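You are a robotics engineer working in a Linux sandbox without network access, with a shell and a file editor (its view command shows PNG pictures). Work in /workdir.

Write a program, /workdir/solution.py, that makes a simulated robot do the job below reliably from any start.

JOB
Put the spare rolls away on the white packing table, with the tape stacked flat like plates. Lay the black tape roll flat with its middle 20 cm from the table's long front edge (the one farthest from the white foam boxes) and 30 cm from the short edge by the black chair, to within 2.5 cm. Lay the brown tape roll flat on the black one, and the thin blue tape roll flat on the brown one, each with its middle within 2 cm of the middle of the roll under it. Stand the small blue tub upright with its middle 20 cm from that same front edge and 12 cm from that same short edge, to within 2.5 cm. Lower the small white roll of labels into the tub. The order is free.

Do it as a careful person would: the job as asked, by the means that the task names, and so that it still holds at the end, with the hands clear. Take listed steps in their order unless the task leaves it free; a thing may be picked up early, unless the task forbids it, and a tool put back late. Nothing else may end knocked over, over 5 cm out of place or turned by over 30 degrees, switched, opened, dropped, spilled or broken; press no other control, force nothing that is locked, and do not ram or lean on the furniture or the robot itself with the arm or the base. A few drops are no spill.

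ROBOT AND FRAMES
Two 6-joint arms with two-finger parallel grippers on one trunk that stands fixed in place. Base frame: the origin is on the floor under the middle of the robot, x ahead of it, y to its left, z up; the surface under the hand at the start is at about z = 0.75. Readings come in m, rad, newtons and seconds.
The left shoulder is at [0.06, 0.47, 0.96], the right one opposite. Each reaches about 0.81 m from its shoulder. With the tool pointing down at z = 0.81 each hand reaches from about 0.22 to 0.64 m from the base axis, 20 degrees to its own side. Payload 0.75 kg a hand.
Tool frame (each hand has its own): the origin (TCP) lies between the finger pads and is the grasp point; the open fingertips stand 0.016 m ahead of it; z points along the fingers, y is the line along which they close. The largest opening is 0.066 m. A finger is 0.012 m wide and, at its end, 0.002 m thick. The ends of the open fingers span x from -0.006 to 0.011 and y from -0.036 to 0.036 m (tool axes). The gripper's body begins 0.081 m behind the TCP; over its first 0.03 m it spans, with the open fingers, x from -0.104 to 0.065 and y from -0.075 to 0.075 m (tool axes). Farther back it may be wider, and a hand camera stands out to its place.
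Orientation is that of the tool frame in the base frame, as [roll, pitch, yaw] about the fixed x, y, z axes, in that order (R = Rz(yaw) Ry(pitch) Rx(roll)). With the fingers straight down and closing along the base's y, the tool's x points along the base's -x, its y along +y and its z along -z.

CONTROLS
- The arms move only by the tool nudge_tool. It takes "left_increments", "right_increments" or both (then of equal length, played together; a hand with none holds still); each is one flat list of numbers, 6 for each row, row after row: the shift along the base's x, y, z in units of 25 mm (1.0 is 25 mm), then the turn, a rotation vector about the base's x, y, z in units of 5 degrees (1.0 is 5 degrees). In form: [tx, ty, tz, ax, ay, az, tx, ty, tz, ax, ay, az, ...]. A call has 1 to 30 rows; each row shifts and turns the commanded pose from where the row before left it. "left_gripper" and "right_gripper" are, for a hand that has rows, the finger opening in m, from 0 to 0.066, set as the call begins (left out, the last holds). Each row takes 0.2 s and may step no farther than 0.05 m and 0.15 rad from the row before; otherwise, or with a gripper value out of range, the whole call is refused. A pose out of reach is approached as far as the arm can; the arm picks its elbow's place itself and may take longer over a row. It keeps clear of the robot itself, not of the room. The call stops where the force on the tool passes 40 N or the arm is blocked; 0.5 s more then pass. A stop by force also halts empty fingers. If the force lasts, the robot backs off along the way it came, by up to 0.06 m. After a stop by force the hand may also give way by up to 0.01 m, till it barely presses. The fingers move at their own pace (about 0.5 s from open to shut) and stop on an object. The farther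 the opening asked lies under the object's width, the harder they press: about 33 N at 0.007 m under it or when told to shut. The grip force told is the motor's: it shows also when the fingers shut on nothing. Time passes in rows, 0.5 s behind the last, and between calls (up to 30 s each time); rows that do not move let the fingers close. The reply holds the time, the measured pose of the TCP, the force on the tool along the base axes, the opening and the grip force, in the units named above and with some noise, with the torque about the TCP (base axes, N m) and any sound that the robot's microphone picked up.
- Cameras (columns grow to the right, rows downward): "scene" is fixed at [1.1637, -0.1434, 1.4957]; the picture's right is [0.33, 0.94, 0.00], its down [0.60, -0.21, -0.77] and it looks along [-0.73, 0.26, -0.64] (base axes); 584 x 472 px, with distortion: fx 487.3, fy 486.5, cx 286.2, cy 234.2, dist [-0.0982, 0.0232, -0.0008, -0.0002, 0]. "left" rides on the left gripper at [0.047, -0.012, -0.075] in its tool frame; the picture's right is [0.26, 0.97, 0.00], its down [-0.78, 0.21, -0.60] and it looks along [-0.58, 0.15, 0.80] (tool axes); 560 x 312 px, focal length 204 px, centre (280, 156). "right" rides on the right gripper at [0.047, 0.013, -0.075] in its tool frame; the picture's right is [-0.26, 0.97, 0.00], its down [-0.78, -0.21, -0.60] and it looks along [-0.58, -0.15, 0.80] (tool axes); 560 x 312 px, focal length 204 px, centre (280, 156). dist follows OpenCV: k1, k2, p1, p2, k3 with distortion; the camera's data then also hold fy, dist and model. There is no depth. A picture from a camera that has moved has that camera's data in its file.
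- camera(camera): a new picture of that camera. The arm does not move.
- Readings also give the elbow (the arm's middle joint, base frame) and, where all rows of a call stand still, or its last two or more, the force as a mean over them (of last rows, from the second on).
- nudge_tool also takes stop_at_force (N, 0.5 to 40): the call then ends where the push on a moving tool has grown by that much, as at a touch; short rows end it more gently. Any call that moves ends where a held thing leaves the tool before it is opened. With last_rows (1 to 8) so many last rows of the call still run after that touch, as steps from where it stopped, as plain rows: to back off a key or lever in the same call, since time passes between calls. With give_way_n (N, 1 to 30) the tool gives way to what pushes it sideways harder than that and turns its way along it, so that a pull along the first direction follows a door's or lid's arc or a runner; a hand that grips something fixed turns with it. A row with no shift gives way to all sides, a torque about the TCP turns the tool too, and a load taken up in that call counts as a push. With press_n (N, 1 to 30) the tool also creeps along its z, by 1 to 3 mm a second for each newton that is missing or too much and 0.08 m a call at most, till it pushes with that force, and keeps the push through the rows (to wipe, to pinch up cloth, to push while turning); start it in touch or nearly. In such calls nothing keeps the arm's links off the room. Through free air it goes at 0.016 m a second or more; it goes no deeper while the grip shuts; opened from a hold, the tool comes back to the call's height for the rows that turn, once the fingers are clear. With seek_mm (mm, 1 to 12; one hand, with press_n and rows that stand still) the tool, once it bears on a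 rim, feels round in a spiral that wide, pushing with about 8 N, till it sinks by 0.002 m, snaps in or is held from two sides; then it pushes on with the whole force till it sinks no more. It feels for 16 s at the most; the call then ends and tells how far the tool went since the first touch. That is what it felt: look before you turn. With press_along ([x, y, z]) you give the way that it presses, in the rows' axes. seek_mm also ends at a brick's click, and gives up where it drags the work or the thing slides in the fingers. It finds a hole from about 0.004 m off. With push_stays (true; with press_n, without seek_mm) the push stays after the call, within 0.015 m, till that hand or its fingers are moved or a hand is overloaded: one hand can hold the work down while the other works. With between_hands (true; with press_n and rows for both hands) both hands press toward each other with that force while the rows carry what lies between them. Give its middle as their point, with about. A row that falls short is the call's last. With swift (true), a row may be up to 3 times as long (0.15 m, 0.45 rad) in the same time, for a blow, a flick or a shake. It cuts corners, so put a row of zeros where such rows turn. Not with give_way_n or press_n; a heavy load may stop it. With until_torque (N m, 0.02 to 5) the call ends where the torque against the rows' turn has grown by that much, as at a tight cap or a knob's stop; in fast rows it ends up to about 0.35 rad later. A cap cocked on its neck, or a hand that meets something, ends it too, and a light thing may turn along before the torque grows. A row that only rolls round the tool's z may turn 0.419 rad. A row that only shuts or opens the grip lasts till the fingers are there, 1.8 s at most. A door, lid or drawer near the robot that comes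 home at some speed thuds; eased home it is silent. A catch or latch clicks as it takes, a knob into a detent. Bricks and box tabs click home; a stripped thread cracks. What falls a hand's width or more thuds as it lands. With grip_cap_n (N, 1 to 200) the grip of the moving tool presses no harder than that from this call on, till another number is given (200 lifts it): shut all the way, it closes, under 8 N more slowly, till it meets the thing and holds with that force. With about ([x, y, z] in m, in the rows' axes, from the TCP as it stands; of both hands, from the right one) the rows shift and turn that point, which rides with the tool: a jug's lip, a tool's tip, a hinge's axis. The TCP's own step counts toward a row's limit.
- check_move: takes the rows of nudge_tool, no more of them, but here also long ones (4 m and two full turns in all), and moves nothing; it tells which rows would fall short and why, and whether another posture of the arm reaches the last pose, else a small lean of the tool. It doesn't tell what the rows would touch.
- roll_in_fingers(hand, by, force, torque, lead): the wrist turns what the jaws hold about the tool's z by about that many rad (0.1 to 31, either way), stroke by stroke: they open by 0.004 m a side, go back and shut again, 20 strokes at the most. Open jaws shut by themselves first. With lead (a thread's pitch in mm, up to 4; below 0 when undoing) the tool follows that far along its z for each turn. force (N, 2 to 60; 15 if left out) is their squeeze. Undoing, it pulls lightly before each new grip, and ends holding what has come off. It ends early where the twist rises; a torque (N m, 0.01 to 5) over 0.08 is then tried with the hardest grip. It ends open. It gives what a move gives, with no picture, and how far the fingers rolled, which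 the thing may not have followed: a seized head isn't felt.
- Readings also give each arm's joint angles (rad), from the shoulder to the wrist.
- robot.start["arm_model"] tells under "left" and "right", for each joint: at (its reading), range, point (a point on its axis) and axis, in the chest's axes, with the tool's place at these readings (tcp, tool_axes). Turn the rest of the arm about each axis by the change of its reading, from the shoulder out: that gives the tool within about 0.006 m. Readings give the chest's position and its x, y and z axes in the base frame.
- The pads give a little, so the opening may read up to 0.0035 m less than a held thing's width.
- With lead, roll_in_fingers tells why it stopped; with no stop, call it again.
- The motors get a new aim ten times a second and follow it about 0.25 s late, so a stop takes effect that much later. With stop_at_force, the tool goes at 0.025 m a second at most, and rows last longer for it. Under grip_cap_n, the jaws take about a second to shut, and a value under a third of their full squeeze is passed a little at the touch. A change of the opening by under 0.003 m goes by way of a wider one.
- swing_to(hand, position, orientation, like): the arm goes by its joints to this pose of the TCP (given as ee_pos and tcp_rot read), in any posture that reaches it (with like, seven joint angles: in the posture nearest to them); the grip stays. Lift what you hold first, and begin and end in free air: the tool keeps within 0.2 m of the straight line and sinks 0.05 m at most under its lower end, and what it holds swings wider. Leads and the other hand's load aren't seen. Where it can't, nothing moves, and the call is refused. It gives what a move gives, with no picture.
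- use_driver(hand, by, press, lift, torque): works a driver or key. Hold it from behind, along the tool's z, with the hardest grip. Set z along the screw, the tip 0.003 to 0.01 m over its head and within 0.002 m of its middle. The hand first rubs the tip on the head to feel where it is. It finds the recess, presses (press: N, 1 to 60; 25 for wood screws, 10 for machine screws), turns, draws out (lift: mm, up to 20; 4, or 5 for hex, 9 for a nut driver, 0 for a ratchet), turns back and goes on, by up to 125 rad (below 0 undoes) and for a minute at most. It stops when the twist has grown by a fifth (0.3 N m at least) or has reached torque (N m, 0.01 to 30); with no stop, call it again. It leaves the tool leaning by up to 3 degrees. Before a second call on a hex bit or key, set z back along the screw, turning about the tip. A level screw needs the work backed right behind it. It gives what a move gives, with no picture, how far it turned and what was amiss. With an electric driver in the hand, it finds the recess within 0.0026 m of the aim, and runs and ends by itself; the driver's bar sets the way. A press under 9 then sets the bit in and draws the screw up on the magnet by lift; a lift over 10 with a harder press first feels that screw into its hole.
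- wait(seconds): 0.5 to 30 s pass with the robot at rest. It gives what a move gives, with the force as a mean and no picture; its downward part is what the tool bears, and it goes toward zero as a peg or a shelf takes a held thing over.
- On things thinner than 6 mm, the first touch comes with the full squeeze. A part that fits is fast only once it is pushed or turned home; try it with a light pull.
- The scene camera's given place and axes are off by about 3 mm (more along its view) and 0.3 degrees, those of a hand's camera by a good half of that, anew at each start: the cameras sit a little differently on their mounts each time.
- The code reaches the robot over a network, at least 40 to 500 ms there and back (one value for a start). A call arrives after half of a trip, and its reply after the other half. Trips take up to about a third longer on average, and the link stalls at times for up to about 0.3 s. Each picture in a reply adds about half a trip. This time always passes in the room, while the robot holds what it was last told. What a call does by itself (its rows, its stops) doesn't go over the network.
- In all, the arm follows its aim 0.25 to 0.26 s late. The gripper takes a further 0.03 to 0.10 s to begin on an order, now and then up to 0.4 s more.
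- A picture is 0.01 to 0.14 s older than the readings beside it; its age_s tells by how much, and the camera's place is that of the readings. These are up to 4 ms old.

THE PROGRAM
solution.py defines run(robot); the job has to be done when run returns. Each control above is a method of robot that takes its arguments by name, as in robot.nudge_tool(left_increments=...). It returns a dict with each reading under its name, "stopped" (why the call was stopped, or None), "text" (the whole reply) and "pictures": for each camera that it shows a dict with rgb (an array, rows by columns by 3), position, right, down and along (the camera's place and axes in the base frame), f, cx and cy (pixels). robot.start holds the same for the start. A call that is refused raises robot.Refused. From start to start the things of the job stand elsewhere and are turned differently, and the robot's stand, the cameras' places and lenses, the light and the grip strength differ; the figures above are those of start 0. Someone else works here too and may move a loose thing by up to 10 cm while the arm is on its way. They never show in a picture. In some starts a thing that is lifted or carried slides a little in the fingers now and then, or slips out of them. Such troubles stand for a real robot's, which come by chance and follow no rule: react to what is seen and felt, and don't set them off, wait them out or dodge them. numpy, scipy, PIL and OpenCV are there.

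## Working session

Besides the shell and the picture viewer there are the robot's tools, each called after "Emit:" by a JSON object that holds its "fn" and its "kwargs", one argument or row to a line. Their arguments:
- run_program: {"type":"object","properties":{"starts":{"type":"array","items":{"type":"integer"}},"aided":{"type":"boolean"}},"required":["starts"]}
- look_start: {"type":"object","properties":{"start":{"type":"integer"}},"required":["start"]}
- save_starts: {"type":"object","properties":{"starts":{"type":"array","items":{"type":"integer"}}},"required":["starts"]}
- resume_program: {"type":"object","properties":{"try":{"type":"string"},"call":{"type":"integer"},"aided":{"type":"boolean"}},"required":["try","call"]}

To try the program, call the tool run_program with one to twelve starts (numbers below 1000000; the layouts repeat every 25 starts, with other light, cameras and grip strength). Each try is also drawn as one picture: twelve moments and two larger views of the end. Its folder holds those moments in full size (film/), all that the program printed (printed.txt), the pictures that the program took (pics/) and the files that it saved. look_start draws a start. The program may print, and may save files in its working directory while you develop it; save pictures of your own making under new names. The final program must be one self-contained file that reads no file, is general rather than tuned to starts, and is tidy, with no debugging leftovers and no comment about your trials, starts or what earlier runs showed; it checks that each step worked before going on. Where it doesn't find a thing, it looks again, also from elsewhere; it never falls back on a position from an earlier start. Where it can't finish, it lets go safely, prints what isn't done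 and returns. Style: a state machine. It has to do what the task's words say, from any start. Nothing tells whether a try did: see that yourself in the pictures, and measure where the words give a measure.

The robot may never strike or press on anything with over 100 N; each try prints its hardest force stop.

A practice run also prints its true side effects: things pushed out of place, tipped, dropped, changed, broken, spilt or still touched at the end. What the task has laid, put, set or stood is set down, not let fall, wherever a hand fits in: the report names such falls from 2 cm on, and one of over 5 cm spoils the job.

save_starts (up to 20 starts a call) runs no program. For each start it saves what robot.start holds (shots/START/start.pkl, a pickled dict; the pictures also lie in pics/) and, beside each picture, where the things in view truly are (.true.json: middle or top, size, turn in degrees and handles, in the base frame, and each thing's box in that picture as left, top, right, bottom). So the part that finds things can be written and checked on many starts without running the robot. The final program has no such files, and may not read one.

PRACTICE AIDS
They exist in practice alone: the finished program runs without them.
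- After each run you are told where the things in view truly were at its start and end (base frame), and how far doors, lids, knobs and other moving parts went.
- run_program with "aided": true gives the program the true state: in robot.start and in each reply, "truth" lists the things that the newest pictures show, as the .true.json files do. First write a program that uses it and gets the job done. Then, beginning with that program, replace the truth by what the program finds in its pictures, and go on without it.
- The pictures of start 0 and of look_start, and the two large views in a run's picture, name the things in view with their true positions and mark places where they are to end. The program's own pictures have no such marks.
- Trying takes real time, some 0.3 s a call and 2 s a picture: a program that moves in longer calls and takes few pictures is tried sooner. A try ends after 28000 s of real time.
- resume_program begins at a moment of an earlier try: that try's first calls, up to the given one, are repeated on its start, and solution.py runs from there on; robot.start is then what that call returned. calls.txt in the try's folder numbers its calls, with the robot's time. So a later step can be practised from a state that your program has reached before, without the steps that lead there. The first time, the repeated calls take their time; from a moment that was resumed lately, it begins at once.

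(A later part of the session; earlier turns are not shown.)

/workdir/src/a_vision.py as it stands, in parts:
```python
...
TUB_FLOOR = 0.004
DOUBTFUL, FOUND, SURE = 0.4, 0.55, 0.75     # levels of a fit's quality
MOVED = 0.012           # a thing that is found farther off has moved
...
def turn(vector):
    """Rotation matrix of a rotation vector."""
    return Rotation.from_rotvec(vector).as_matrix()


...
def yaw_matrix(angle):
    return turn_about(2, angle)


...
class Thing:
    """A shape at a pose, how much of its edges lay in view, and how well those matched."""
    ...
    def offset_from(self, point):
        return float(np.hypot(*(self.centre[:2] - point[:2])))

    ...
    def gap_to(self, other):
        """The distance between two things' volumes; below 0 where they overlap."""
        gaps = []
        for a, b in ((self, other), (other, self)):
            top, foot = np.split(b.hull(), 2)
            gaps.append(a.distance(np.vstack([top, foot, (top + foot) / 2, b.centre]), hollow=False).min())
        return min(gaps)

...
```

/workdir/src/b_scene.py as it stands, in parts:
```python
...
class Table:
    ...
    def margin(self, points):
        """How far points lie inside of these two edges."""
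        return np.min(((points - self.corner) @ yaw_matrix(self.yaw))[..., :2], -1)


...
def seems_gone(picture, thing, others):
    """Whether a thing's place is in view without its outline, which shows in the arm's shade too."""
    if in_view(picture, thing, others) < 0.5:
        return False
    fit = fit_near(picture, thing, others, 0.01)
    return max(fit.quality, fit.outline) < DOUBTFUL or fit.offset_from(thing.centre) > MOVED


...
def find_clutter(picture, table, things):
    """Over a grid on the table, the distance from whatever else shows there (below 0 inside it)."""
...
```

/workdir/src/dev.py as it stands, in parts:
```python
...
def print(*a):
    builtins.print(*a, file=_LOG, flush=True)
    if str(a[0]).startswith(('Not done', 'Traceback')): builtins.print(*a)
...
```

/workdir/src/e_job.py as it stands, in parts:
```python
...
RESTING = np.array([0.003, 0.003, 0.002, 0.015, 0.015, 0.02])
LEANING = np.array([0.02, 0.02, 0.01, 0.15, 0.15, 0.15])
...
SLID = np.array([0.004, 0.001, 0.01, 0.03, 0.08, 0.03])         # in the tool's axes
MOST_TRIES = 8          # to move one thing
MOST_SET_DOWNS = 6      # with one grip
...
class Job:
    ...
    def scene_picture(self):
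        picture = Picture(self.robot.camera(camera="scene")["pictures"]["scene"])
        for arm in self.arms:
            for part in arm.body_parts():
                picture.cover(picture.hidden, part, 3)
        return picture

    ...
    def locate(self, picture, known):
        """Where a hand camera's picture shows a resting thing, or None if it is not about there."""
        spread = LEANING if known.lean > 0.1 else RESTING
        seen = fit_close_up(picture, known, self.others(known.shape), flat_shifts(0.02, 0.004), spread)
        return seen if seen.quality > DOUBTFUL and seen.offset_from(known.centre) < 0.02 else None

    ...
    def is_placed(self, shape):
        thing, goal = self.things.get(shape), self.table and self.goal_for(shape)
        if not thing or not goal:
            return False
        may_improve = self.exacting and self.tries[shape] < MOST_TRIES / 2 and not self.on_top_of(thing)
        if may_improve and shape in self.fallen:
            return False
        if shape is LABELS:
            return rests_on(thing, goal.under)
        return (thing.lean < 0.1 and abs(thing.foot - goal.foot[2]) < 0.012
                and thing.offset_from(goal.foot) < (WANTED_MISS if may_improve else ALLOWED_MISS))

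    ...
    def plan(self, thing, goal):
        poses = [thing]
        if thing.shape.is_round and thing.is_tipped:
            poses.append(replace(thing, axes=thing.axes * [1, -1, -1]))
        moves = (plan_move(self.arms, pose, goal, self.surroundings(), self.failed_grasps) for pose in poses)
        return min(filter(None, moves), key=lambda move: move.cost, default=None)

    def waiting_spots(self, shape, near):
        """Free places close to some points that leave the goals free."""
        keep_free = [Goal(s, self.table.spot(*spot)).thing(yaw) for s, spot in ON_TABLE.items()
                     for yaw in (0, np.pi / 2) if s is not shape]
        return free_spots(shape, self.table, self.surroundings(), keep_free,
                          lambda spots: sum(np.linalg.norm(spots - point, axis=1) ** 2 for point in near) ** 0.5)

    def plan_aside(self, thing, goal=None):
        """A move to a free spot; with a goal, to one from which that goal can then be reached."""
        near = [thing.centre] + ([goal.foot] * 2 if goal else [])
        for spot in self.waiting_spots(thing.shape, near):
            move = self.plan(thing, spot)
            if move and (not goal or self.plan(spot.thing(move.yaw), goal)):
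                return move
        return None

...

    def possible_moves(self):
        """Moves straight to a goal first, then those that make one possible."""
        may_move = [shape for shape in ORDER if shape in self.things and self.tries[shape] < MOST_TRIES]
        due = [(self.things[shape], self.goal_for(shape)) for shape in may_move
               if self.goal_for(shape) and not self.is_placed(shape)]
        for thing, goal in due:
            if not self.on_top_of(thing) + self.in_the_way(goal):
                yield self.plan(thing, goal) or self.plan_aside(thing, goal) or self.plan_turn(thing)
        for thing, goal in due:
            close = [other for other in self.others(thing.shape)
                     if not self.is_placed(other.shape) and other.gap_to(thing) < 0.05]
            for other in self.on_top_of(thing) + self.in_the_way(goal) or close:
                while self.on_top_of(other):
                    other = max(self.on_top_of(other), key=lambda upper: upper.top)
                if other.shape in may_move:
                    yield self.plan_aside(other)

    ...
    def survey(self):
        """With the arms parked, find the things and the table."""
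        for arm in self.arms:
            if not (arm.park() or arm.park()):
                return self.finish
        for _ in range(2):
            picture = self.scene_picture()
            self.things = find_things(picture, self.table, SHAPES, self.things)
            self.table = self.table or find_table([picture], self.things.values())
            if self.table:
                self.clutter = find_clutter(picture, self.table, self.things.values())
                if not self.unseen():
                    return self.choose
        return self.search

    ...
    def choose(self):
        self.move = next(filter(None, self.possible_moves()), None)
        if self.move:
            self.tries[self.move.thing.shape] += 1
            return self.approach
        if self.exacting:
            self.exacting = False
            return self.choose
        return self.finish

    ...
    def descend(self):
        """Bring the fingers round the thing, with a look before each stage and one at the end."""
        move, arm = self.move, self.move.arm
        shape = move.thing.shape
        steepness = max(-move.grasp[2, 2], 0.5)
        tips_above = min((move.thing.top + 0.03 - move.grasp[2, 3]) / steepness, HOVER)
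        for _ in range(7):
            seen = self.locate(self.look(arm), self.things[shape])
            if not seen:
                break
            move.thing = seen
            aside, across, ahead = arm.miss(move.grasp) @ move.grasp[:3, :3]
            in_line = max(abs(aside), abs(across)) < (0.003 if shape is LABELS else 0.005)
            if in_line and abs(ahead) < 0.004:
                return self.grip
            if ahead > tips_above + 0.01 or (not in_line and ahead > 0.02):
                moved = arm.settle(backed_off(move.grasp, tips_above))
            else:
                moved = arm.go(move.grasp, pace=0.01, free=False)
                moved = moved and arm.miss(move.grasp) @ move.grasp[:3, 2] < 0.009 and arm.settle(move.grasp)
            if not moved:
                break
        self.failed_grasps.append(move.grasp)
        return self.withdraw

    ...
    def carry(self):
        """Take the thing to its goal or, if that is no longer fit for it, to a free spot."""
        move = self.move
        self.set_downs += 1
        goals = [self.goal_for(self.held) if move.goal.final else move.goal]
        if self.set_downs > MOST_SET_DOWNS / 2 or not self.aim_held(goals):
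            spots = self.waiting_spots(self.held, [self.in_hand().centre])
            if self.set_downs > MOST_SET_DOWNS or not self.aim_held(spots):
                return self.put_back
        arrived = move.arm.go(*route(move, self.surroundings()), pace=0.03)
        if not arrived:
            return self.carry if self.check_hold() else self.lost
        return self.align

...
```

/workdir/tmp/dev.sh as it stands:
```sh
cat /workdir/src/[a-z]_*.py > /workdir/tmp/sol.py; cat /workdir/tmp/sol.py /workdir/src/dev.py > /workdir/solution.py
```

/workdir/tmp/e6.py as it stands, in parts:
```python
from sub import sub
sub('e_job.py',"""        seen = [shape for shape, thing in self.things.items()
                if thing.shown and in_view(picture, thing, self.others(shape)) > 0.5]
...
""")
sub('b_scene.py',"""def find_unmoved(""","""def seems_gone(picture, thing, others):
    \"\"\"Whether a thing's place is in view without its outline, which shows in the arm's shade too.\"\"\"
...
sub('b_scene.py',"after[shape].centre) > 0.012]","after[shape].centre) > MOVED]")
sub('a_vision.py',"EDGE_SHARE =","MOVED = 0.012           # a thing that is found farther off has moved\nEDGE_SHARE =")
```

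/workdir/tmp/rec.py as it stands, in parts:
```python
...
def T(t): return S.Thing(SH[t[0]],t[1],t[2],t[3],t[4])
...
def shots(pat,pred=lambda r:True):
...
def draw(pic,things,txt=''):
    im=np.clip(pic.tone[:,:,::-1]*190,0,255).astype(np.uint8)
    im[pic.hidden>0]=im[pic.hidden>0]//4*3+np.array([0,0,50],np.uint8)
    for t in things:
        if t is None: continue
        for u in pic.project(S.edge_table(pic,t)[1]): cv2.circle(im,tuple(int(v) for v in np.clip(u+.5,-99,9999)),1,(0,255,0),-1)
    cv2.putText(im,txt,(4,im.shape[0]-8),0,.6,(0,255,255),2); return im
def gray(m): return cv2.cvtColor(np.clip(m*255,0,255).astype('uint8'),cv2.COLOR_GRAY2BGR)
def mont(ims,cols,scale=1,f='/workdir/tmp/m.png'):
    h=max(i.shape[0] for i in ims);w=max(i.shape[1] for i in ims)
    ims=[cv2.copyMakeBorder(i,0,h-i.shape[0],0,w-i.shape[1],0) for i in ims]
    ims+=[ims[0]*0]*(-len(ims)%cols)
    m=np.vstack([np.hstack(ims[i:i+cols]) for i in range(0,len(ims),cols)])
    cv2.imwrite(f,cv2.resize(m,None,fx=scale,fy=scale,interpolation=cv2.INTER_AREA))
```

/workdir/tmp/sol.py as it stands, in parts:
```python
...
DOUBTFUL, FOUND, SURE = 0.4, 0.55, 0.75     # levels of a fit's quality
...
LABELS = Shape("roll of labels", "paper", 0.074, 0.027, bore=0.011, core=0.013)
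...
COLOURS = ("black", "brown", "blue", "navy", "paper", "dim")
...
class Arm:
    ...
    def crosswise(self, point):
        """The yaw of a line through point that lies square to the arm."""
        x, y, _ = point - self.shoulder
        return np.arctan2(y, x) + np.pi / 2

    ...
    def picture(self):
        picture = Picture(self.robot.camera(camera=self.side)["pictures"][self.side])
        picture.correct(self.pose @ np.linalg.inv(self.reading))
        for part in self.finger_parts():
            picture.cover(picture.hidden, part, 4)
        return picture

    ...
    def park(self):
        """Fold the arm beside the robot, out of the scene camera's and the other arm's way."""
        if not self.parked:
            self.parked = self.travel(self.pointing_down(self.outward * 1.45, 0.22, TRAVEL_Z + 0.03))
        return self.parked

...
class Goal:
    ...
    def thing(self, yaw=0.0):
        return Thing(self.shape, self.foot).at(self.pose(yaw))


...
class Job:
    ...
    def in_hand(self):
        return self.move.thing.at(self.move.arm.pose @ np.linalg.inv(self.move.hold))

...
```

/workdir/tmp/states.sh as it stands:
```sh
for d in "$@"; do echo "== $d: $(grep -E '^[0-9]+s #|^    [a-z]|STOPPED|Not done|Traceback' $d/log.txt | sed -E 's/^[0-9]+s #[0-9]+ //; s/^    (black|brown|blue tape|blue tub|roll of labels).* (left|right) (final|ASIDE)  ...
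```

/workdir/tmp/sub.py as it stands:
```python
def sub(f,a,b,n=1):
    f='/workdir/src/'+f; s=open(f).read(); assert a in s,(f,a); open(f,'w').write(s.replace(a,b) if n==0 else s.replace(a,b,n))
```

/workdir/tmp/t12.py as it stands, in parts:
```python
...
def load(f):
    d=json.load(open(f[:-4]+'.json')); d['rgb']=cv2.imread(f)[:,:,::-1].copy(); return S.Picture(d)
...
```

Emit:
{"fn": "run_program", "kwargs": {
  "starts": [127,204,208,213],
  "aided": true
}}

```text
start 127: the program ran to its end; ended at 245 s after 143 calls; force stops 0; side effects: none; picture: runs/023_start127/film.png
truly, at the start (base frame, m): duct tape middle [0.301, 0.14, 0.774], turned -81.0 degrees; front packing table strip top [0.315, 0.297, 0.75], turned -90.0 degrees; packing tape roll middle [0.27, -0.15, 0.774], turned -90.0 degrees; masking tape middle [0.543, 0.098, 0.762], turned -19.0 degrees; blue tub middle [0.644, -0.188, 0.794], turned -90.0 degrees; label roll middle [0.257, 0.014, 0.787], turned -16.0 degrees
truly, at the end (base frame, m): duct tape middle [0.39, -0.004, 0.774], turned -75.0 degrees; front packing table strip top [0.315, 0.297, 0.75], turned -90.0 degrees; packing tape roll middle [0.389, -0.004, 0.822], turned -90.0 degrees; masking tape middle [0.395, -0.001, 0.858], turned -47.0 degrees; blue tub middle [0.398, -0.184, 0.794], turned -39.0 degrees; label roll middle [0.397, -0.179, 0.791], turned -15.0 degrees; kitchen scale tare button middle [0.155, -1.064, 0.839], slid to -0.0 (shut 0.0, open 0.002); marker pen middle [0.3, 0.45, 0.759], turned -90.0 degrees; crossed-out label middle [-0.009, -1.07, 0.821], turned -90.0 degrees; shipping label middle [-0.063, -1.07, 0.821], turned -90.0 degrees; label backing sheet middle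 [-0.09, -1.07, 0.82], turned -90.0 degrees
truly, parts that move: kitchen scale tare button slides from 0 (shut) to 2 (open) mm: -0 at the start, -0 to -0 on the way, -0 at the end

start 204: the program ran to its end; ended at 388 s after 196 calls; force stops 0; side effects: none; picture: runs/023_start204/film.png
truly, at the start (base frame, m): duct tape middle [0.276, 0.186, 0.774], turned -85.0 degrees; front packing table strip top [0.315, 0.347, 0.75], turned -90.0 degrees; packing tape roll middle [0.24, -0.11, 0.774], turned -7.0 degrees; masking tape middle [0.585, 0.131, 0.762], turned -73.0 degrees; blue tub middle [0.556, -0.095, 0.794], turned -90.0 degrees; label roll middle [0.246, 0.055, 0.787], turned 152.0 degrees; marker pen middle [0.286, 0.5, 0.759], turned -90.0 degrees
truly, at the end (base frame, m): duct tape middle [0.393, 0.039, 0.774], turned -97.0 degrees; front packing table strip top [0.315, 0.347, 0.75], turned -90.0 degrees; packing tape roll middle [0.393, 0.036, 0.822], turned -55.0 degrees; masking tape middle [0.585, 0.131, 0.762], turned -73.0 degrees; blue tub middle [0.379, -0.12, 0.794], turned -49.0 degrees; label roll middle [0.535, -0.108, 0.776], turned -161.0 degrees; marker pen middle [0.286, 0.5, 0.759], turned -90.0 degrees
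truly, parts that move: left grey cupboard door turns from 0 (shut) to 108 (open) degrees: 0 at the start, 0 to 0 on the way, 0 at the end
Not done: the roll of labels is not in its place.
Not done: the blue tape roll is not in its place.

start 208: the program ran to its end; ended at 516 s after 342 calls; force stops 0; side effects: label roll was dropped, not set down; picture: runs/023_start208/film.png
truly, at the start (base frame, m): duct tape middle [0.249, 0.19, 0.774], turned -179.0 degrees; front packing table strip top [0.315, 0.347, 0.75], turned -90.0 degrees; packing tape roll middle [0.246, -0.105, 0.774], turned -155.0 degrees; masking tape middle [0.573, 0.116, 0.762], turned -76.0 degrees; blue tub middle [0.623, -0.065, 0.794], turned -90.0 degrees; label roll middle [0.241, 0.08, 0.787], turned -2.0 degrees; blue tray top [0.623, -0.065, 0.754], turned -90.0 degrees
truly, at the end (base frame, m): duct tape middle [0.389, 0.038, 0.774], turned -172.0 degrees; front packing table strip top [0.315, 0.347, 0.75], turned -90.0 degrees; packing tape roll middle [0.388, 0.033, 0.822], turned -148.0 degrees; masking tape middle [0.39, 0.032, 0.858], turned -84.0 degrees; blue tub middle [0.384, -0.145, 0.794], turned -40.0 degrees; label roll middle [0.458, -0.067, 0.777], turned -40.0 degrees; kitchen scale tare button middle [0.155, -1.014, 0.839], slid to -0.0 (shut 0.0, open 0.002); marker pen middle [0.287, 0.5, 0.759], turned -90.0 degrees; crossed-out label middle [-0.009, -1.02, 0.821], turned -90.0 degrees; shipping label middle [-0.063, -1.02, 0.821], turned -90.0 degrees; label backing sheet middle [-0.09, -1.02, 0.82], turned -90.0 degrees; shipping label middle [-0.117, -1.02, 0.821], turned -90.0 degrees; left grey cupboard door middle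 [0.073, -0.927, 0.65], turned to 0.0 degrees (shut 0.0, open 108.0)
truly, parts that move: left grey cupboard door turns from 0 (shut) to 108 (open) degrees: 0 at the start, 0 to 0 on the way, 0 at the end; kitchen scale tare button slides from 0 (shut) to 2 (open) mm: -0 at the start, -0 to -0 on the way, -0 at the end
Not done: the roll of labels is not in its place.

start 213: the program ran to its end; ended at 311 s after 186 calls; force stops 0; side effects: none; picture: runs/023_start213/film.png
truly, at the start (base frame, m): duct tape middle [0.269, 0.309, 0.774], turned -174.0 degrees; front packing table strip top [0.315, 0.447, 0.75], turned -90.0 degrees; packing tape roll middle [0.251, -0.02, 0.774], turned 160.0 degrees; masking tape middle [0.522, 0.229, 0.762], turned 15.0 degrees; blue tub middle [0.55, 0.059, 0.794], turned -90.0 degrees; label roll middle [0.265, 0.132, 0.787], turned -140.0 degrees; blue tray top [0.55, 0.059, 0.754], turned -90.0 degrees; marker pen middle [0.311, 0.6, 0.759], turned -90.0 degrees
truly, at the end (base frame, m): duct tape middle [0.387, 0.137, 0.774], turned 171.0 degrees; front packing table strip top [0.315, 0.447, 0.75], turned -90.0 degrees; packing tape roll middle [0.389, 0.134, 0.822], turned 174.0 degrees; masking tape middle [0.39, 0.132, 0.858], turned -6.0 degrees; blue tub middle [0.387, -0.047, 0.794], turned -160.0 degrees; label roll middle [0.347, 0.04, 0.777], turned -161.0 degrees; blue tray top [0.387, -0.047, 0.754], turned -160.0 degrees; kitchen scale tare button middle [0.155, -0.914, 0.839], slid to -0.0 (shut 0.0, open 0.002); crossed-out label middle [-0.009, -0.92, 0.821], turned -90.0 degrees; shipping label middle [-0.063, -0.92, 0.821], turned -90.0 degrees; label backing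 sheet middle [-0.09, -0.92, 0.82], turned -90.0 degrees; marker pen middle [0.311, 0.6, 0.759], turned -90.0 degrees; kitchen scale middle [0.21, -1.0, 0.829], turned 180.0 degrees; left grey cupboard door middle [0.073, -0.827, 0.65], turned to 0.0 degrees (shut 0.0, open 108.0); shipping label middle [-0.171, -0.92, 0.821], turned -90.0 degrees
truly, parts that move: left grey cupboard door turns from 0 (shut) to 108 (open) degrees: 0 at the start, 0 to 0 on the way, 0 at the end; kitchen scale tare button slides from 0 (shut) to 2 (open) mm: -0 at the start, -0 to -0 on the way, -0 at the end
Not done: the roll of labels is not in its place.
```

```bash
cd /workdir
sh tmp/states.sh runs/023_start2* | sed 's/.*lower lost withdraw/LOST/'; for s in 204 213; do echo == $s; awk '/ lost$/{c++} c>=1' runs/023_start$s/log.txt | grep -v -e calib -e ' choose$' | sed -e 's/ tl0//g; s/ l0//g; s/black q[^|]*| //; s/blue q[^|]*| //' | cut -c1-190 | head -58; done
```

```text
LOST [roll of labels right ASIDE 4.15 t10] approach withdraw [roll of labels right ASIDE 4.15 t10] OK [roll of labels right ASIDE 4.45 t50] approach descend withdraw [roll of labels right ASIDE 5.03 t50] approach descend withdraw [roll of labels right ASIDE 5.63 t50] approach descend withdraw survey finish Not done: the roll of labels is not in its place. Not done: the blue tape roll is not in its place. 
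LOST [roll of labels right ASIDE 3.99 t10] approach descend withdraw [roll of labels right ASIDE 3.99 t10] approach descend withdraw [roll of labels right ASIDE 4.61 t10] approach descend withdraw [roll of labels right ASIDE 5.21 t10] approach descend withdraw [roll of labels right ASIDE 5.81 t10] approach descend withdraw [roll of labels right ASIDE 6.42 t10] approach descend withdraw [roll of labels right ASIDE 7.01 t10] approach descend withdraw [blue tape left final 0.34 t20] OK choose finish Not done: the roll of labels is not in its place. 
LOST [roll of labels right ASIDE 6.37 t10] approach descend grip lift carry put_back release withdraw [blue tape left final 0.02 t0] OK choose finish Not done: the roll of labels is not in its place. 
== 204
217s #122 lost
219s #123 withdraw
219s #123 survey
     go#124 miss [-1.  -0.6 -2.5] F [-1.8 -1.2 -8.1] gap 65.9 
     go#126 miss [1.2 0.6 4.4] F [ 0.1 -0.7  6.7] gap 65.9 
     find#127 brown q0.85 s1.00 [ 0.3 -3.7 -0. ] | navy q0.95 s1.00 [ 0.9 -3.4 -0. ] | paper q0.62 s1.00 l90 [ 0.4 -3.  -0. ] tl90 ['paper']
    roll of labels right ASIDE cost 4.15 tilt 10 [461.4 -83.  777. ] [ 530. -120.  750.]
228s #127 approach
     go#130 miss [2.6 0.3 0.1] F [2.4 2.8 5.2] gap 65.9 
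     find#131 paper q0.43 s1.00 l90 [298.5 152.7   0. ] tl90 ['paper']
241s #131 withdraw
     go#132 miss [-2.7 -0.8 -0.2] F [-0.5 -2.1 -9.5] gap 65.9 
248s #132 survey
     go#133 miss [-0.4 -0.4 -0.4] F [-0.9 -1.5 -7.9] gap 65.9 
     go#135 miss [ 0.8 -0.4  4.5] F [-1.2 -0.6  7.4] gap 65.9 
     find#136 brown q0.84 s1.00 [ 0.3 -3.7 -0. ] | navy q0.93 s1.00 [ 0.8 -3.3 -0. ] | paper q0.63 s1.00 l90 [ 0.4 -3.  -0. ] tl90 ['paper']
    roll of labels right ASIDE cost 4.15 tilt 10 [461.4 -83.  777. ] [ 530. -120.  750.]
256s #136 approach
     go#139 miss [ 4.1 -0.5 -0.1] F [4.1 4.  5.4] gap 65.9 
     find#140  []
271s #140 descend
     locate#141 paper q0.92 s0.55 l91 [ 2.4 -3.9 -0.5] tl90 [ 2.  -0.9 -0.5]
     go#142 miss [-0.8  0.1  3. ] F [-16.  -15.8   0.3] gap 65.9 
     go#143 miss [-1.3 -0.4  0.4] F [-16.1 -16.6   0. ] gap 65.9 
     locate#144 paper q0.57 s0.91 l90 [ 1.7 -4.7 -0.3] tl90 [ 1.3 -1.7 -0.3]
     go#145 miss [ 1.  -0.6  1.8] F [16.9 16.9 -3.3] gap 65.9 
     locate#146 paper q0.83 s0.59 l90 [ 2.5 -4.5 -1.4] tl90 [ 2.1 -1.4 -1.4]
     go#147 miss [ 1.   1.  -2.3] F [-14.5 -13.6   3.2] gap 65.9 contact?
     go#148 miss [ 0.5  0.6 -2.2] F [-14.  -13.5   2.5] gap 65.9 
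     locate#149 paper q0.77 s0.38 l91 [ 0.4 -5.5  0.5] tl90 [ 0.  -2.5  0.5]
281s #149 grip
283s #150 lift
     go#151 miss [-0.7  1.   3.8] F [-3.8 -2.3 -9.1] gap 51.3 
     hold#152 True [0.36, 0.35, 0.32, 0.37] paper q0.37 s0.84 l91 [ 0.7 -6.2 -0.3] tl90 [1.8 0.  0. ] [-56.3   0.7] gap 51.3
285s #152 carry
     go#153 miss [ 3.8  2.7 -2.2] F [-0.5  0.4 -5.2] gap 51.3 
291s #153 align
     hold#154 True [0.38, 0.41, 0.38, 0.4] paper q0.41 s0.85 l91 [ 3.1 -6.8  0.2] tl90 [1.8 0.  0. ] [-56.3   0.7] gap 51.3
     find#155  []
     go#156 miss [-0.6 -0.2  1.4] F [5.3 5.2 3.4] gap 51.3 
293s #156 lower
     go#157 miss [-1.1 -1.9  0.4] F [-8.5 -4.4  2. ] gap 51.3 contact?
     go#158 miss [-1.2 -1.8 -2.4] F [0.  1.2 7.5] gap 51.4 contact?
     go#159 miss [-2.1 -2.  -7.8] F [ 8.1  6.7 11.1] gap 51.0 contact?
297s #159 check_rest
297s #159 release
298s #160 withdraw
     go#161 miss [-4.3 -2.5 -1.7] F [11.2  8.4 -6.2] gap 66.1 
300s #161 survey
     go#162 miss [24.9 14.8 -1.1] F [10.4  7.2 -1. ] gap 66.1 
     go#164 miss [ 0.9 -0.2  5.2] F [-2.6  9.6 -8. ] gap 66.1 
     find#165 brown q0.84 s1.00 [ 0.3 -3.7 -0. ] | navy q0.95 s1.00 [ 0.7 -3.4 -0. ] | paper q0.81 s1.00 l90 [ 0.6 -1.4 -0. ] tl90 []
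    roll of labels right ASIDE cost 4.45 tilt 50 [ 529.6 -112.4  777. ] [ 530. -140.  750.]
310s #165 approach
     go#168 miss [-0.4  1.7 -0.6] F [6.3 1.5 4.8] gap 66.1 
     find#169  []
321s #169 descend
     locate#170 None 
== 213
205s #125 lost
206s #126 withdraw
206s #126 survey
     go#127 miss [ 0.4  1.  -4.4] F [ 0.7  2.  -9.9] gap 66.1 
     go#130 miss [-0.   0.2  2.9] F [-1.2  0.3  6.5] gap 66.1 
     find#131 brown q0.78 s1.00 [-1.6 -2.9 -0. ] | navy q0.88 s1.00 [-2.2 -2.7 -0. ] | paper q0.67 s0.51 l90 [ 0.3 -2.  -0. ] tl90 ['paper']
    roll of labels right ASIDE cost 6.37 tilt 10 [349.3  39.  777. ] [250. 120. 750.]
217s #131 approach
     go#135 miss [ 3.7  6.9 -0.2] F [2.3 2.9 4.2] gap 66.0 
     find#136  []
232s #136 descend
     locate#137 paper q0.94 s0.55 l87 [-1.1  0.  -2.7] tl90 [-1.5  2.  -2.7]
     go#138 miss [ 0.8 -2.4 -0.6] F [-11.7 -18.4   1.3] gap 66.0 
     go#139 miss [1.2 0.5 3.4] F [15.  24.3 -4.2] gap 66.0 
     go#140 miss [-0.5  0.9  0.5] F [11.8 19.9 -4.3] gap 66.0 
     locate#141 paper q0.83 s0.58 l89 [-1.9 -2.5 -0.7] tl90 [-2.2 -0.5 -0.7]
     go#142 miss [ 1.1 -1.2 -4.7] F [-11.9 -20.1   3.7] gap 66.0 contact?
     go#143 miss [ 0.8 -0.9 -4.3] F [-10.2 -16.7   2. ] gap 66.0 
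     go#144 miss [-0.6  1.1  0.1] F [-13.9 -20.6   2.7] gap 66.0 
     locate#145 paper q0.88 s0.34 l89 [-2.6 -2.7 -1.5] tl90 [-2.9 -0.7 -1.5]
241s #145 grip
243s #146 lift
     go#147 miss [-0.6 -0.4  5.6] F [ 0.8  0.5 -9.3] gap 50.8 
     hold#148 True [0.36, 0.35, 0.36, 0.39] paper q0.39 s0.85 l90 [-1.7 -2.5 -3.1] tl91 [-1.2  0.  -0.1] [-56.5   0.6] gap 50.8
245s #148 carry
245s #148 put_back
     go#149 miss [ 3.3 -0.1 -2.1] F [2.1 5.  3.4] gap 50.8 
     go#150 miss [-3.5 -0.2 -3.3] F [ -9.4 -16.    3.2] gap 50.8 contact?
252s #150 release
254s #151 withdraw
     go#152 miss [-2.  -0.7  1.3] F [11.3 18.7 -4.4] gap 65.7 
255s #152 survey
     go#153 miss [ -1.6   3.5 -13.6] F [ -6.5 -10.3  -8. ] gap 65.7 
     go#156 miss [0.2 0.6 4.2] F [-2.7  7.4 -6.7] gap 65.7 
     find#157 brown q0.79 s1.00 [-1.6 -2.9 -0. ] | navy q0.89 s0.99 [-1.9 -2.4 -0. ] | paper q0.71 s0.51 l89 [-0.6 -3.4 -1.5] tl90 []
    blue tape roll left final cost 0.02 tilt 0 [519.9 226.2 762.5] [387.4 131.1 846. ]
267s #157 approach
     go#160 miss [-0.1 -0.2  0.3] F [ 3.8 -2.2  5.6] gap 46.0 
     find#161  []
278s #161 descend
     locate#162 blue q0.91 s0.68 [-1.4 -2.1  1.2] [0.8 0.7 0.7]
     go#163 miss [2.6 1.  0.7] F [-18.7   7.8   2.9] gap 46.0 
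     go#164 miss [-0.6 -0.5  1.1] F [-20.9   7.4   2.4] gap 46.0 
     locate#165 blue q0.91 s0.49 [-1.8 -2.   1. ] [0.3 0.7 0.5]
     go#166 miss [ 1.5 -2.5 -0.3] F [ 3.8 -2.7  4.8] gap 46.0 contact?
     go#167 miss [ 1.9 -0.9  0.3] F [-17.8   7.7   1.3] gap 46.0 
     locate#168 blue q0.90 s0.45 [-1.9 -1.6  1.2] [0.3 1.2 0.7]
284s #168 grip
287s #169 lift
     go#170 miss [-1.2  0.3  2.3] F [ 0.2 -0.3 -9.2] gap 15.9 
     hold#171 True [0.86] blue q0.86 s0.25 l1 [-1.1 -2.1  0.6] [  8.1 -47.1   9.5] [-0.1  0.8] gap 15.9
288s #171 carry
     go#172 miss [-0.9 -1.7 -2.1] F [ 17.8 -14.7  -1.2] gap 15.9 
292s #172 align
     hold#173 True [0.86] blue q0.86 s0.26 [-0.2 -1.9  1.1] tl1 [  8.6 -47.5   9.7] [0.  0.8] gap 15.9
     find#174  []
     go#175 miss [ 1.3  0.9 -2.7] F [1.7 0.1 4.9] gap 15.9 
     go#176 miss [-0.8 -0.1  0.9] F [-14.5  10.9  -0.5] gap 15.9 
```

```bash
cd /workdir; grep -E "locate#|choose|labels (left|right)|STOP|survey|finish|go#" runs/023_start204/log.txt | tail -32 | cut -c1-150; echo; awk '/ lost$/{c++} c>=1' runs/023_start208/log.txt | grep -E "locate#|labels (left|right)|go#.*contact" | head -12 | cut -c1-150; cd tmp; cat > t42.py <<'E'
from rec import *
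import sys
ims=[]
for pat,ns in (('023_start204',(144,152,170)),('023_start208',None),('023_start213',(148,))):
  k=0
  for r,job in shots(pat,lambda r:r['cam']!='scene' and r['move'] and r['move'][1][0]==S.LABELS.name and T(r['move'][1]).is_tipped and (ns is None or r['n'] in ns)):
    k+=1
    if k>2 and ns is None: break
    p=job.move.arm.picture(); t=job.in_hand() if job.held else job.things[S.LABELS]
    ims+=[draw(p,[t],f"{pat} {r['n']}"),gray(p.masks[S.COLOURS.index('paper')])]
mont(ims,4,.75)
E
python t42.py
```

```text
     go#157 miss [-1.1 -1.9  0.4] F [-8.5 -4.4  2. ] gap 51.3 contact?
     go#158 miss [-1.2 -1.8 -2.4] F [0.  1.2 7.5] gap 51.4 contact?
     go#159 miss [-2.1 -2.  -7.8] F [ 8.1  6.7 11.1] gap 51.0 contact?
     go#161 miss [-4.3 -2.5 -1.7] F [11.2  8.4 -6.2] gap 66.1 
300s #161 survey
     go#162 miss [24.9 14.8 -1.1] F [10.4  7.2 -1. ] gap 66.1 
     go#164 miss [ 0.9 -0.2  5.2] F [-2.6  9.6 -8. ] gap 66.1 
310s #165 choose
    roll of labels right ASIDE cost 4.45 tilt 50 [ 529.6 -112.4  777. ] [ 530. -140.  750.]
     go#168 miss [-0.4  1.7 -0.6] F [6.3 1.5 4.8] gap 66.1 
     locate#170 None 
     go#171 miss [-1.4 -2.8  0.5] F [-4.2  0.4 -8.1] gap 66.1 
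324s #171 survey
     go#172 miss [-3.8 -0.7 -1.5] F [ 2.   0.2 -7.1] gap 66.1 
     go#174 miss [-0.2  1.2  4.5] F [-2.9  8.3 -8.4] gap 66.1 
334s #175 choose
    roll of labels right ASIDE cost 5.03 tilt 50 [ 529.6 -112.3  777. ] [ 530. -140.  750.]
     go#178 miss [4.  2.  0.7] F [6.8 1.8 3.8] gap 66.1 
     locate#180 None 
     go#181 miss [-1.4 -1.4  1.3] F [-4.2 -0.1 -8. ] gap 66.1 
348s #181 survey
     go#182 miss [-5.  -1.2  0.7] F [-4.5 -0.2 -8.4] gap 66.1 
     go#184 miss [0.4 0.9 4.2] F [-2.8  8.2 -8.2] gap 66.1 
357s #185 choose
    roll of labels right ASIDE cost 5.63 tilt 50 [ 529.5 -112.2  777. ] [ 530. -140.  750.]
     go#188 miss [4.1 3.6 1.5] F [6.6 1.7 4.4] gap 66.1 
     locate#190 paper q0.50 s1.00 l94 [-3.4 12.9 -0.5] tl90 [-3.9 14.  -0.5]
     go#192 miss [-12.3 114.4 -24.3] F [ -8.6 -15.5   6.4] gap 66.0 contact?
     go#193 miss [-0.1 -3.3  5.4] F [ 11.2   7.1 -10.1] gap 66.1 
380s #193 survey
     go#194 miss [-1.1  0.1  2.6] F [ -6.1   5.6 -10.5] gap 66.1 
387s #196 finish

     locate#107 navy q0.94 s0.69 l0 [-0.1  0.4 -1.6] tl0 [-0.9 -0.5 -1.6]
     locate#110 navy q0.92 s0.47 l0 [-0.2  0.4 -1.2] tl0 [-1.1 -0.5 -1.2]
     go#111 miss [-0.2  0.4  1. ] F [-22.7 -14.4   3.3] gap 36.2 contact?
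     locate#113 navy q0.90 s0.34 l0 [ 0.2  1.2 -0.7] tl0 [-0.6  0.3 -0.7]
     go#121 miss [ 1.5  1.7 -1.4] F [2.8 0.5 4.1] gap 2.2 contact?
     go#122 miss [ 0.1  1.6 -2.4] F [-10.9  -6.5   3.8] gap 2.2 contact?
     go#123 miss [-1.2 -0.6 -7.9] F [-10.7  -7.7  10.4] gap 2.2 contact?
    roll of labels right final cost 1.12 tilt 10 [241.8  80.4 787. ] [ 390.5 -138.   754. ]
     locate#135 paper q0.96 s1.00 l0 [1.9 0.8 1.1] tl0 [1.  0.4 1.1]
     locate#138 paper q0.92 s1.00 l0 [0.9 0.6 1.9] tl0 [0.1 0.2 1.9]
     go#139 miss [-0.7  2.8  0.8] F [0.  4.4 5.6] gap 65.9 contact?
     locate#141 paper q0.90 s0.90 l0 [0.8 0.6 1.9] tl0 [0.  0.2 1.9]
```

View /workdir/tmp/m.png

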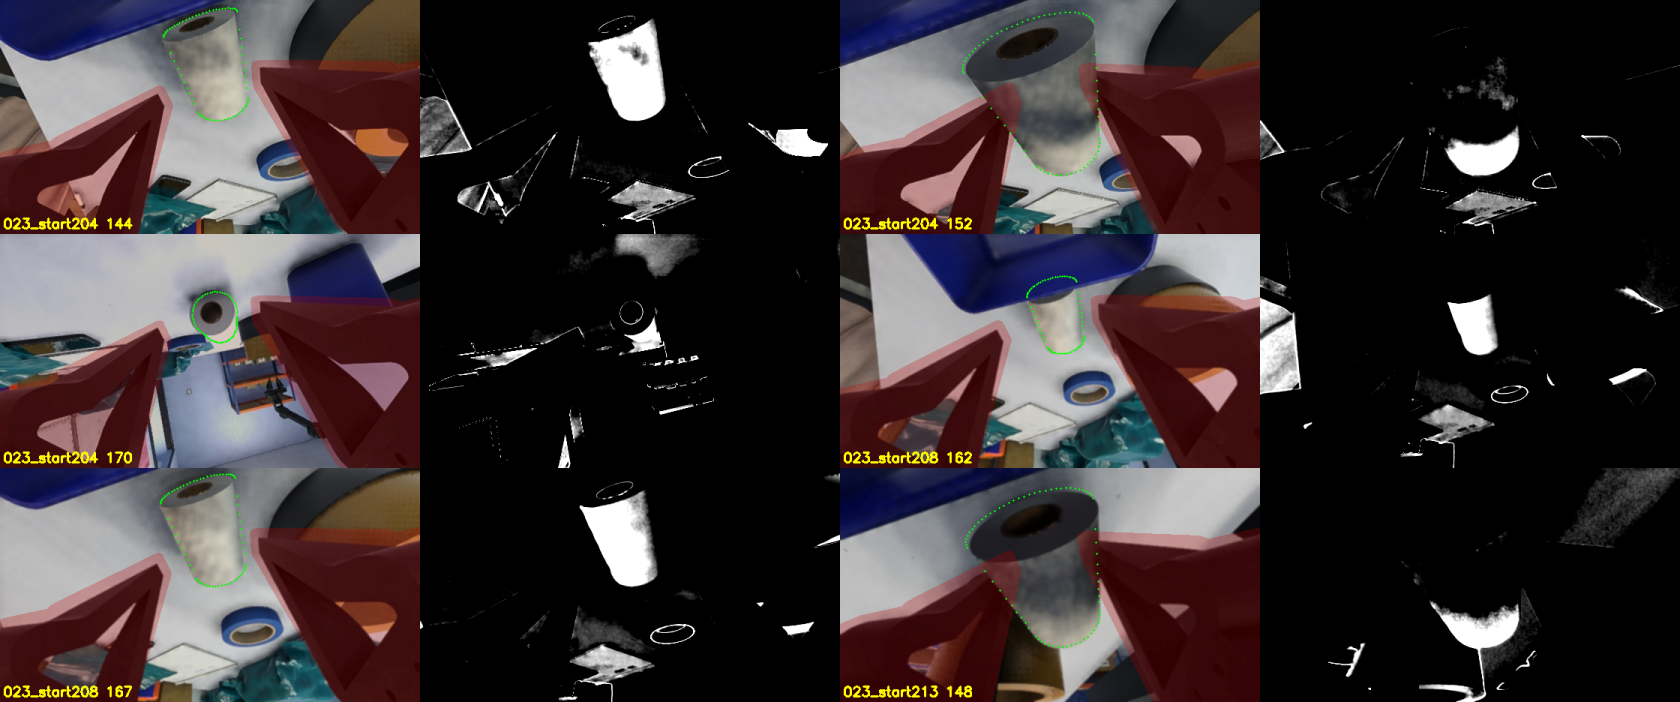

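```bash
cd /workdir
sed -n '191,197p' runs/023_start204/calls.txt | cut -c1-330; cd tmp; python - <<'E'
import pickle,numpy as np
np.set_printoptions(suppress=True,precision=2,linewidth=200)
L=pickle.load(open('/workdir/runs/023_start204/joints.pkl','rb'))
for side,free,r,j0,h0,sag,aim0,path,j1,h1,aim1,gap in L[-7:]:
    print(side,free,r,len(path)); print('  from',j0,'sag',sag); print('  path',path[0],path[len(path)//2],path[-1]); print('  got ',j1)
E
```

```text
191 377.0 s nudge_tool
192 378.5 s nudge_tool
193 380.1 s nudge_tool
194 382.0 s nudge_tool
195 384.9 s nudge_tool
196 387.4 s nudge_tool
right True True 28
  from [-1.41  1.83  1.93 -0.07  1.51 -0.01] sag [ 0.01  0.01  0.02 -0.01 -0.02  0.02]
  path [-1.36  1.79  1.89 -0.04  1.51 -0.07] [-0.55  1.19  1.26  0.39  1.57 -0.9 ] [ 0.19  0.64  0.69  0.8   1.61 -1.67]
  got  [ 0.2   0.61  0.66  0.79  1.65 -1.62]
right True True 6
  from [ 0.2   0.61  0.66  0.79  1.65 -1.62] sag [ 0.    0.04  0.05 -0.   -0.05 -0.03]
  path [ 0.2   0.6   0.74  0.79  1.59 -1.7 ] [ 0.2   0.52  0.87  0.81  1.43 -1.89] [ 0.19  0.43  0.9   0.84  1.34 -2.01]
  got  [ 0.19  0.44  0.93  0.83  1.33 -2.02]
right False False 79
  from [ 0.19  0.44  0.93  0.83  1.33 -2.02] sag [ 0.01  0.02  0.01  0.01 -0.04 -0.02]
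  path [ 0.19  0.46  0.98  0.85  1.28 -2.02] [ 0.76  0.65  1.51 -1.88  0.46  2.11] [ 0.96  0.04  0.32 -0.8   1.93  2.2 ]
  got  [ 0.58  0.75  1.65  3.04  0.18 -3.06]
right True True 4
  from [ 0.58  0.75  1.65  3.04  0.18 -3.06] sag [0. 0. 0. 0. 0. 0.]
  path [ 0.58  0.79  1.7   3.04  0.19 -3.06] [ 0.58  0.89  1.8   3.04  0.19 -3.05] [ 0.58  0.94  1.84  3.04  0.18 -3.05]
  got  [ 0.59  0.93  1.83  3.02  0.17 -3.01]
right True True 5
  from [ 0.59  0.93  1.83  3.02  0.17 -3.01] sag [-0.    0.02  0.01  0.02  0.01 -0.04]
  path [ 0.59  1.01  1.82  2.93  0.08 -2.92] [ 0.59  1.16  1.76 -0.02  0.17  0.03] [ 0.59  1.26  1.66 -0.05  0.38  0.06]
  got  [ 0.59  1.25  1.65 -0.12  0.39  0.08]
right True False 17
  from [ 0.59  1.25  1.65 -0.12  0.39  0.08] sag [-0.01  0.02  0.02  0.09  0.   -0.06]
  path [ 0.48  1.29  1.67 -0.12  0.45  0.07] [-0.47  1.57  1.8  -0.09  0.98  0.03] [-1.41  1.85  1.93 -0.07  1.51 -0.01]
  got  [ 0.07  1.44  1.75 -0.13  0.69  0.08]
right True False 13
  from [ 0.07  1.44  1.75 -0.13  0.69  0.08] sag [0. 0. 0. 0. 0. 0.]
  path [-0.05  1.47  1.76 -0.12  0.75  0.07] [-0.73  1.66  1.85 -0.1   1.13  0.03] [-1.41  1.85  1.93 -0.07  1.51 -0.01]
  got  [-0.44  1.61  1.82 -0.12  0.99  0.08]
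```

```bash
cd /workdir/tmp; cat > e7.py <<'E'
from sub import sub
s=open('/workdir/src/e_job.py').read()
a=s.index('    def plan_aside('); b=s.index('    def possible_moves(')
new='''    def plan_first(self, thing, ways):
        """The first move of the easiest of the ways, each of which is a list of goals."""
        best, least = None, np.inf
        for way in ways:
            moves, cost, now = [], 3 * thing.offset_from(way[0].foot), thing
            for goal in way:
                move = self.plan(now, goal)
                if not move or (cost := cost + move.cost) > least:
                    break
                moves.append(move)
                now = goal.thing(move.yaw)
            else:
                best, least = moves[0], cost
        return best

    def plan_aside(self, thing, *goals):
        """A move to a free spot from which the goals can then be reached."""
        near = [thing.centre] + [goal.foot for goal in goals] * 2
        return self.plan_first(thing, [[spot, *goals] for spot in self.waiting_spots(thing.shape, near)])

    def plan_turn(self, thing):
        """A move that lays a tipped roll square to an arm, which can then stand it up."""
        heading = np.arctan2(thing.axes[1, 2], thing.axes[0, 2])
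        spots = self.waiting_spots(thing.shape, [thing.centre]) if thing.is_tipped else []
        return self.plan_first(thing, [
            [replace(spot, posture=thing.axes, best_yaw=arm.crosswise(spot.foot) - heading), spot]
            for spot in spots for arm in self.arms])

'''
open('/workdir/src/e_job.py','w').write(s[:a]+new+s[b:])
sub('e_job.py',"spread = LEANING if known.lean > 0.1 else RESTING","spread = LEANING if known.is_propped else RESTING")
sub('e_job.py',"if not (arm.park() or arm.park()):","if not any(arm.park() for _ in range(4)):")
sub('e_job.py',"""            self.tries[self.move.thing.shape] += 1
""","""            thing = self.move.thing
            self.things[thing.shape] = thing
            self.tries[thing.shape] += 1
""")
sub('e_job.py',"""            if not seen:
                break
            move.thing = seen
""","""            if shape is LABELS and move.thing.is_tipped and not (seen and seen.quality > SURE):
                seen = move.thing       # in the hand's shade its side looks like the table
            if not seen:
                break
            move.thing = seen
""")
sub('e_job.py',"""            spots = self.waiting_spots(self.held, [self.in_hand().centre])
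""","""            spots = [replace(spot, posture=move.goal.posture)
                     for spot in self.waiting_spots(self.held, [self.in_hand().centre])]
""")
sub('e_job.py',"MOST_TRIES = 8          # to move one thing","MOST_TRIES = 12         # to move one thing")
sub('e_job.py',"self.tries[shape] < MOST_TRIES / 2","self.tries[shape] < MOST_TRIES / 3")
sub('a_vision.py',"DOUBTFUL, FOUND, SURE = 0.4, 0.55, 0.75 ","ABSENT, DOUBTFUL, FOUND, SURE = 0.25, 0.4, 0.55, 0.75 ")
sub('b_scene.py',"max(fit.quality, fit.outline) < DOUBTFUL","max(fit.quality, fit.outline) < ABSENT")
E
python e7.py; sh dev.sh; cat > t43.py <<'E'
# plan coverage for a lying label dropped near the tub / on the way; play the plans out ideally
from rec import *
import sys,time
rng=np.random.default_rng(int(sys.argv[2])); seen=set(); res=[]
for r,job in shots(sys.argv[1],lambda r:r['cam']=='scene' and r['state']=='survey' and len(r['things'])==5 and r['table']):
    if r['run'] in seen or not job.is_placed(S.TUB) or not job.is_placed(S.BROWN) or job.is_placed(S.LABELS): continue
    seen.add(r['run']); p=job.scene_picture(); job.clutter=S.find_clutter(p,job.table,job.things.values())
    base=dict(job.things); tub=base[S.TUB]; home=base[S.LABELS].centre
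    for k in range(3):
        while True:
            c=tub.centre+(home-tub.centre)*rng.uniform(0,1)**2+rng.normal(0,.05,3); c[2]=.777
            t=S.Thing(S.LABELS,c,S.yaw_matrix(rng.uniform(0,6.3))@S.turn([0,np.pi/2,0]),.8,1.)
            if job.table.margin(c)>.05 and all(t.gap_to(o)>0.001 for s,o in base.items() if s is not S.LABELS): break
        job.things={**base,S.LABELS:t}; job.tries.clear(); log=[]; t0=time.time()
        for i in range(10):
            m=next(filter(None,job.possible_moves()),None)
            if not m: break
            sh=m.thing.shape; job.tries[sh]+=1; job.things[sh]=replace(m.goal.thing(m.yaw),quality=.9,shown=1.)
            log.append(f"{sh.colour}{'' if m.goal.final else '~' if job.things[sh].is_tipped else '^'}:{m.cost:.1f}")
        ok=all(job.is_placed(s) for s in S.SHAPES); res.append(ok)
        print(r['run'],((c-tub.centre)*1000)[:2].round(),'gaps',[round(t.gap_to(base[s])*1000) for s in (S.TUB,S.BLACK)],'OK' if ok else 'FAIL',*log,'%.0fs'%(time.time()-t0),flush=True)
print(np.mean(res))
E
timeout 560 python t43.py '009_*' 1 > a.txt & timeout 560 python t43.py '02[2]_*' 2 > b.txt; wait; cat a.txt b.txt
```

```text
009_start108 [-96. 188.] gaps [102, 1] OK paper~:1.6 paper^:4.0 paper:0.9 blue:0.3 3s
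009_start108 [-85.  94.] gaps [16, 21] FAIL blue:0.3 3s
009_start108 [-121.   56.] gaps [27, 85] OK paper~:2.8 paper^:4.9 paper:0.3 blue:0.3 2s
009_start110 [-137.   25.] gaps [49, 99] OK paper^:7.0 paper:0.0 blue:0.1 1s
009_start110 [-91. 119.] gaps [45, 18] FAIL blue:0.1 2s
009_start110 [-68. -38.] gaps [7, 122] OK paper~:7.4 paper^:3.7 paper:0.0 blue:0.1 2s
009_start111 [-109.   95.] gaps [38, 43] OK paper~:2.1 paper^:3.9 paper:1.6 blue:0.1 2s
009_start111 [-93. 108.] gaps [50, 27] OK paper~:2.4 paper^:3.7 paper:1.6 blue:0.1 2s
009_start111 [-108.   84.] gaps [32, 67] OK paper~:1.9 paper^:4.6 paper:0.5 blue:0.1 2s
009_start112 [-126.   29.] gaps [28, 92] FAIL blue:0.2 3s
009_start112 [-101.  104.] gaps [70, 38] FAIL blue:0.2 3s
009_start112 [132.  62.] gaps [53, 74] OK paper^:6.0 paper:2.1 blue:0.2 1s
009_start113 [-127.   76.] gaps [60, 62] OK paper~:1.8 paper^:4.2 paper:1.0 blue:0.0 3s
009_start113 [-129.  157.] gaps [125, 34] OK paper^:7.9 paper:0.4 blue:0.0 1s
009_start113 [-91. 105.] gaps [77, 19] OK paper~:1.9 paper^:4.3 paper:1.0 blue:0.0 3s
009_start114 [113.  38.] gaps [29, 99] OK paper~:4.1 paper^:5.8 paper:0.2 blue:0.1 2s
009_start114 [-132.  107.] gaps [63, 57] OK paper^:12.2 paper:0.4 blue:0.1 1s
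009_start114 [-106.   99.] gaps [57, 32] OK paper~:2.8 paper^:4.3 paper:0.8 blue:0.1 3s
009_start115 [-79. 113.] gaps [31, 8] OK paper~:3.0 paper^:5.3 paper:0.1 blue:0.1 2s
009_start115 [-127.  176.] gaps [118, 37] OK paper^:7.1 paper:0.2 blue:0.1 1s
009_start115 [-127.  267.] gaps [185, 65] OK paper~:1.9 paper^:3.7 paper:0.7 blue:0.1 3s
0.8095238095238095
022_start127 [-135.  107.] gaps [72, 64] OK paper~:2.6 paper^:3.5 paper:0.1 blue:0.2 3s
022_start127 [-114.  139.] gaps [72, 24] OK paper~:1.5 paper^:4.2 paper:0.1 blue:0.2 2s
022_start127 [-62.  96.] gaps [21, 5] OK paper~:4.7 paper^:4.6 paper:0.1 blue:0.2 2s
022_start128 [-134.  175.] gaps [114, 50] OK paper^:6.4 paper:1.0 blue:0.0 1s
022_start128 [-139.  117.] gaps [75, 52] OK paper~:1.7 paper^:4.0 paper:0.8 blue:0.0 3s
022_start128 [-23.  93.] gaps [4, 4] FAIL blue:0.0 1s
022_start147 [-118.   65.] gaps [42, 63] OK paper~:3.0 paper^:4.5 paper:0.0 blue:0.2 2s
022_start147 [-118.   75.] gaps [46, 56] OK paper~:2.9 paper^:4.0 paper:1.6 blue:0.2 2s
022_start147 [-133.   32.] gaps [29, 95] FAIL blue:0.2 3s
022_start17 [-44.  90.] gaps [9, 12] OK paper^:3.6 paper:0.4 blue:0.3 1s
022_start17 [-109.   53.] gaps [31, 67] OK paper~:3.8 paper^:4.6 paper:0.0 blue:0.3 2s
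022_start17 [-101.   49.] gaps [5, 74] OK paper^:4.2 paper:0.0 blue:0.3 1s
022_start189 [-99. 122.] gaps [65, 14] OK paper~:2.3 paper^:3.8 paper:1.5 blue:0.1 3s
022_start189 [-84. 135.] gaps [54, 1] FAIL blue:0.1 1s
022_start189 [-122.  208.] gaps [133, 35] OK paper^:5.5 paper:0.0 blue:0.1 1s
022_start70 [-62.  90.] gaps [16, 9] FAIL blue:0.3 1s
022_start70 [-137.   41.] gaps [48, 102] OK paper~:5.8 paper^:6.2 paper:0.2 blue:0.3 2s
022_start70 [-112.  110.] gaps [48, 51] OK paper~:3.0 paper^:4.3 paper:0.3 blue:0.3 2s
0.7777777777777778
```

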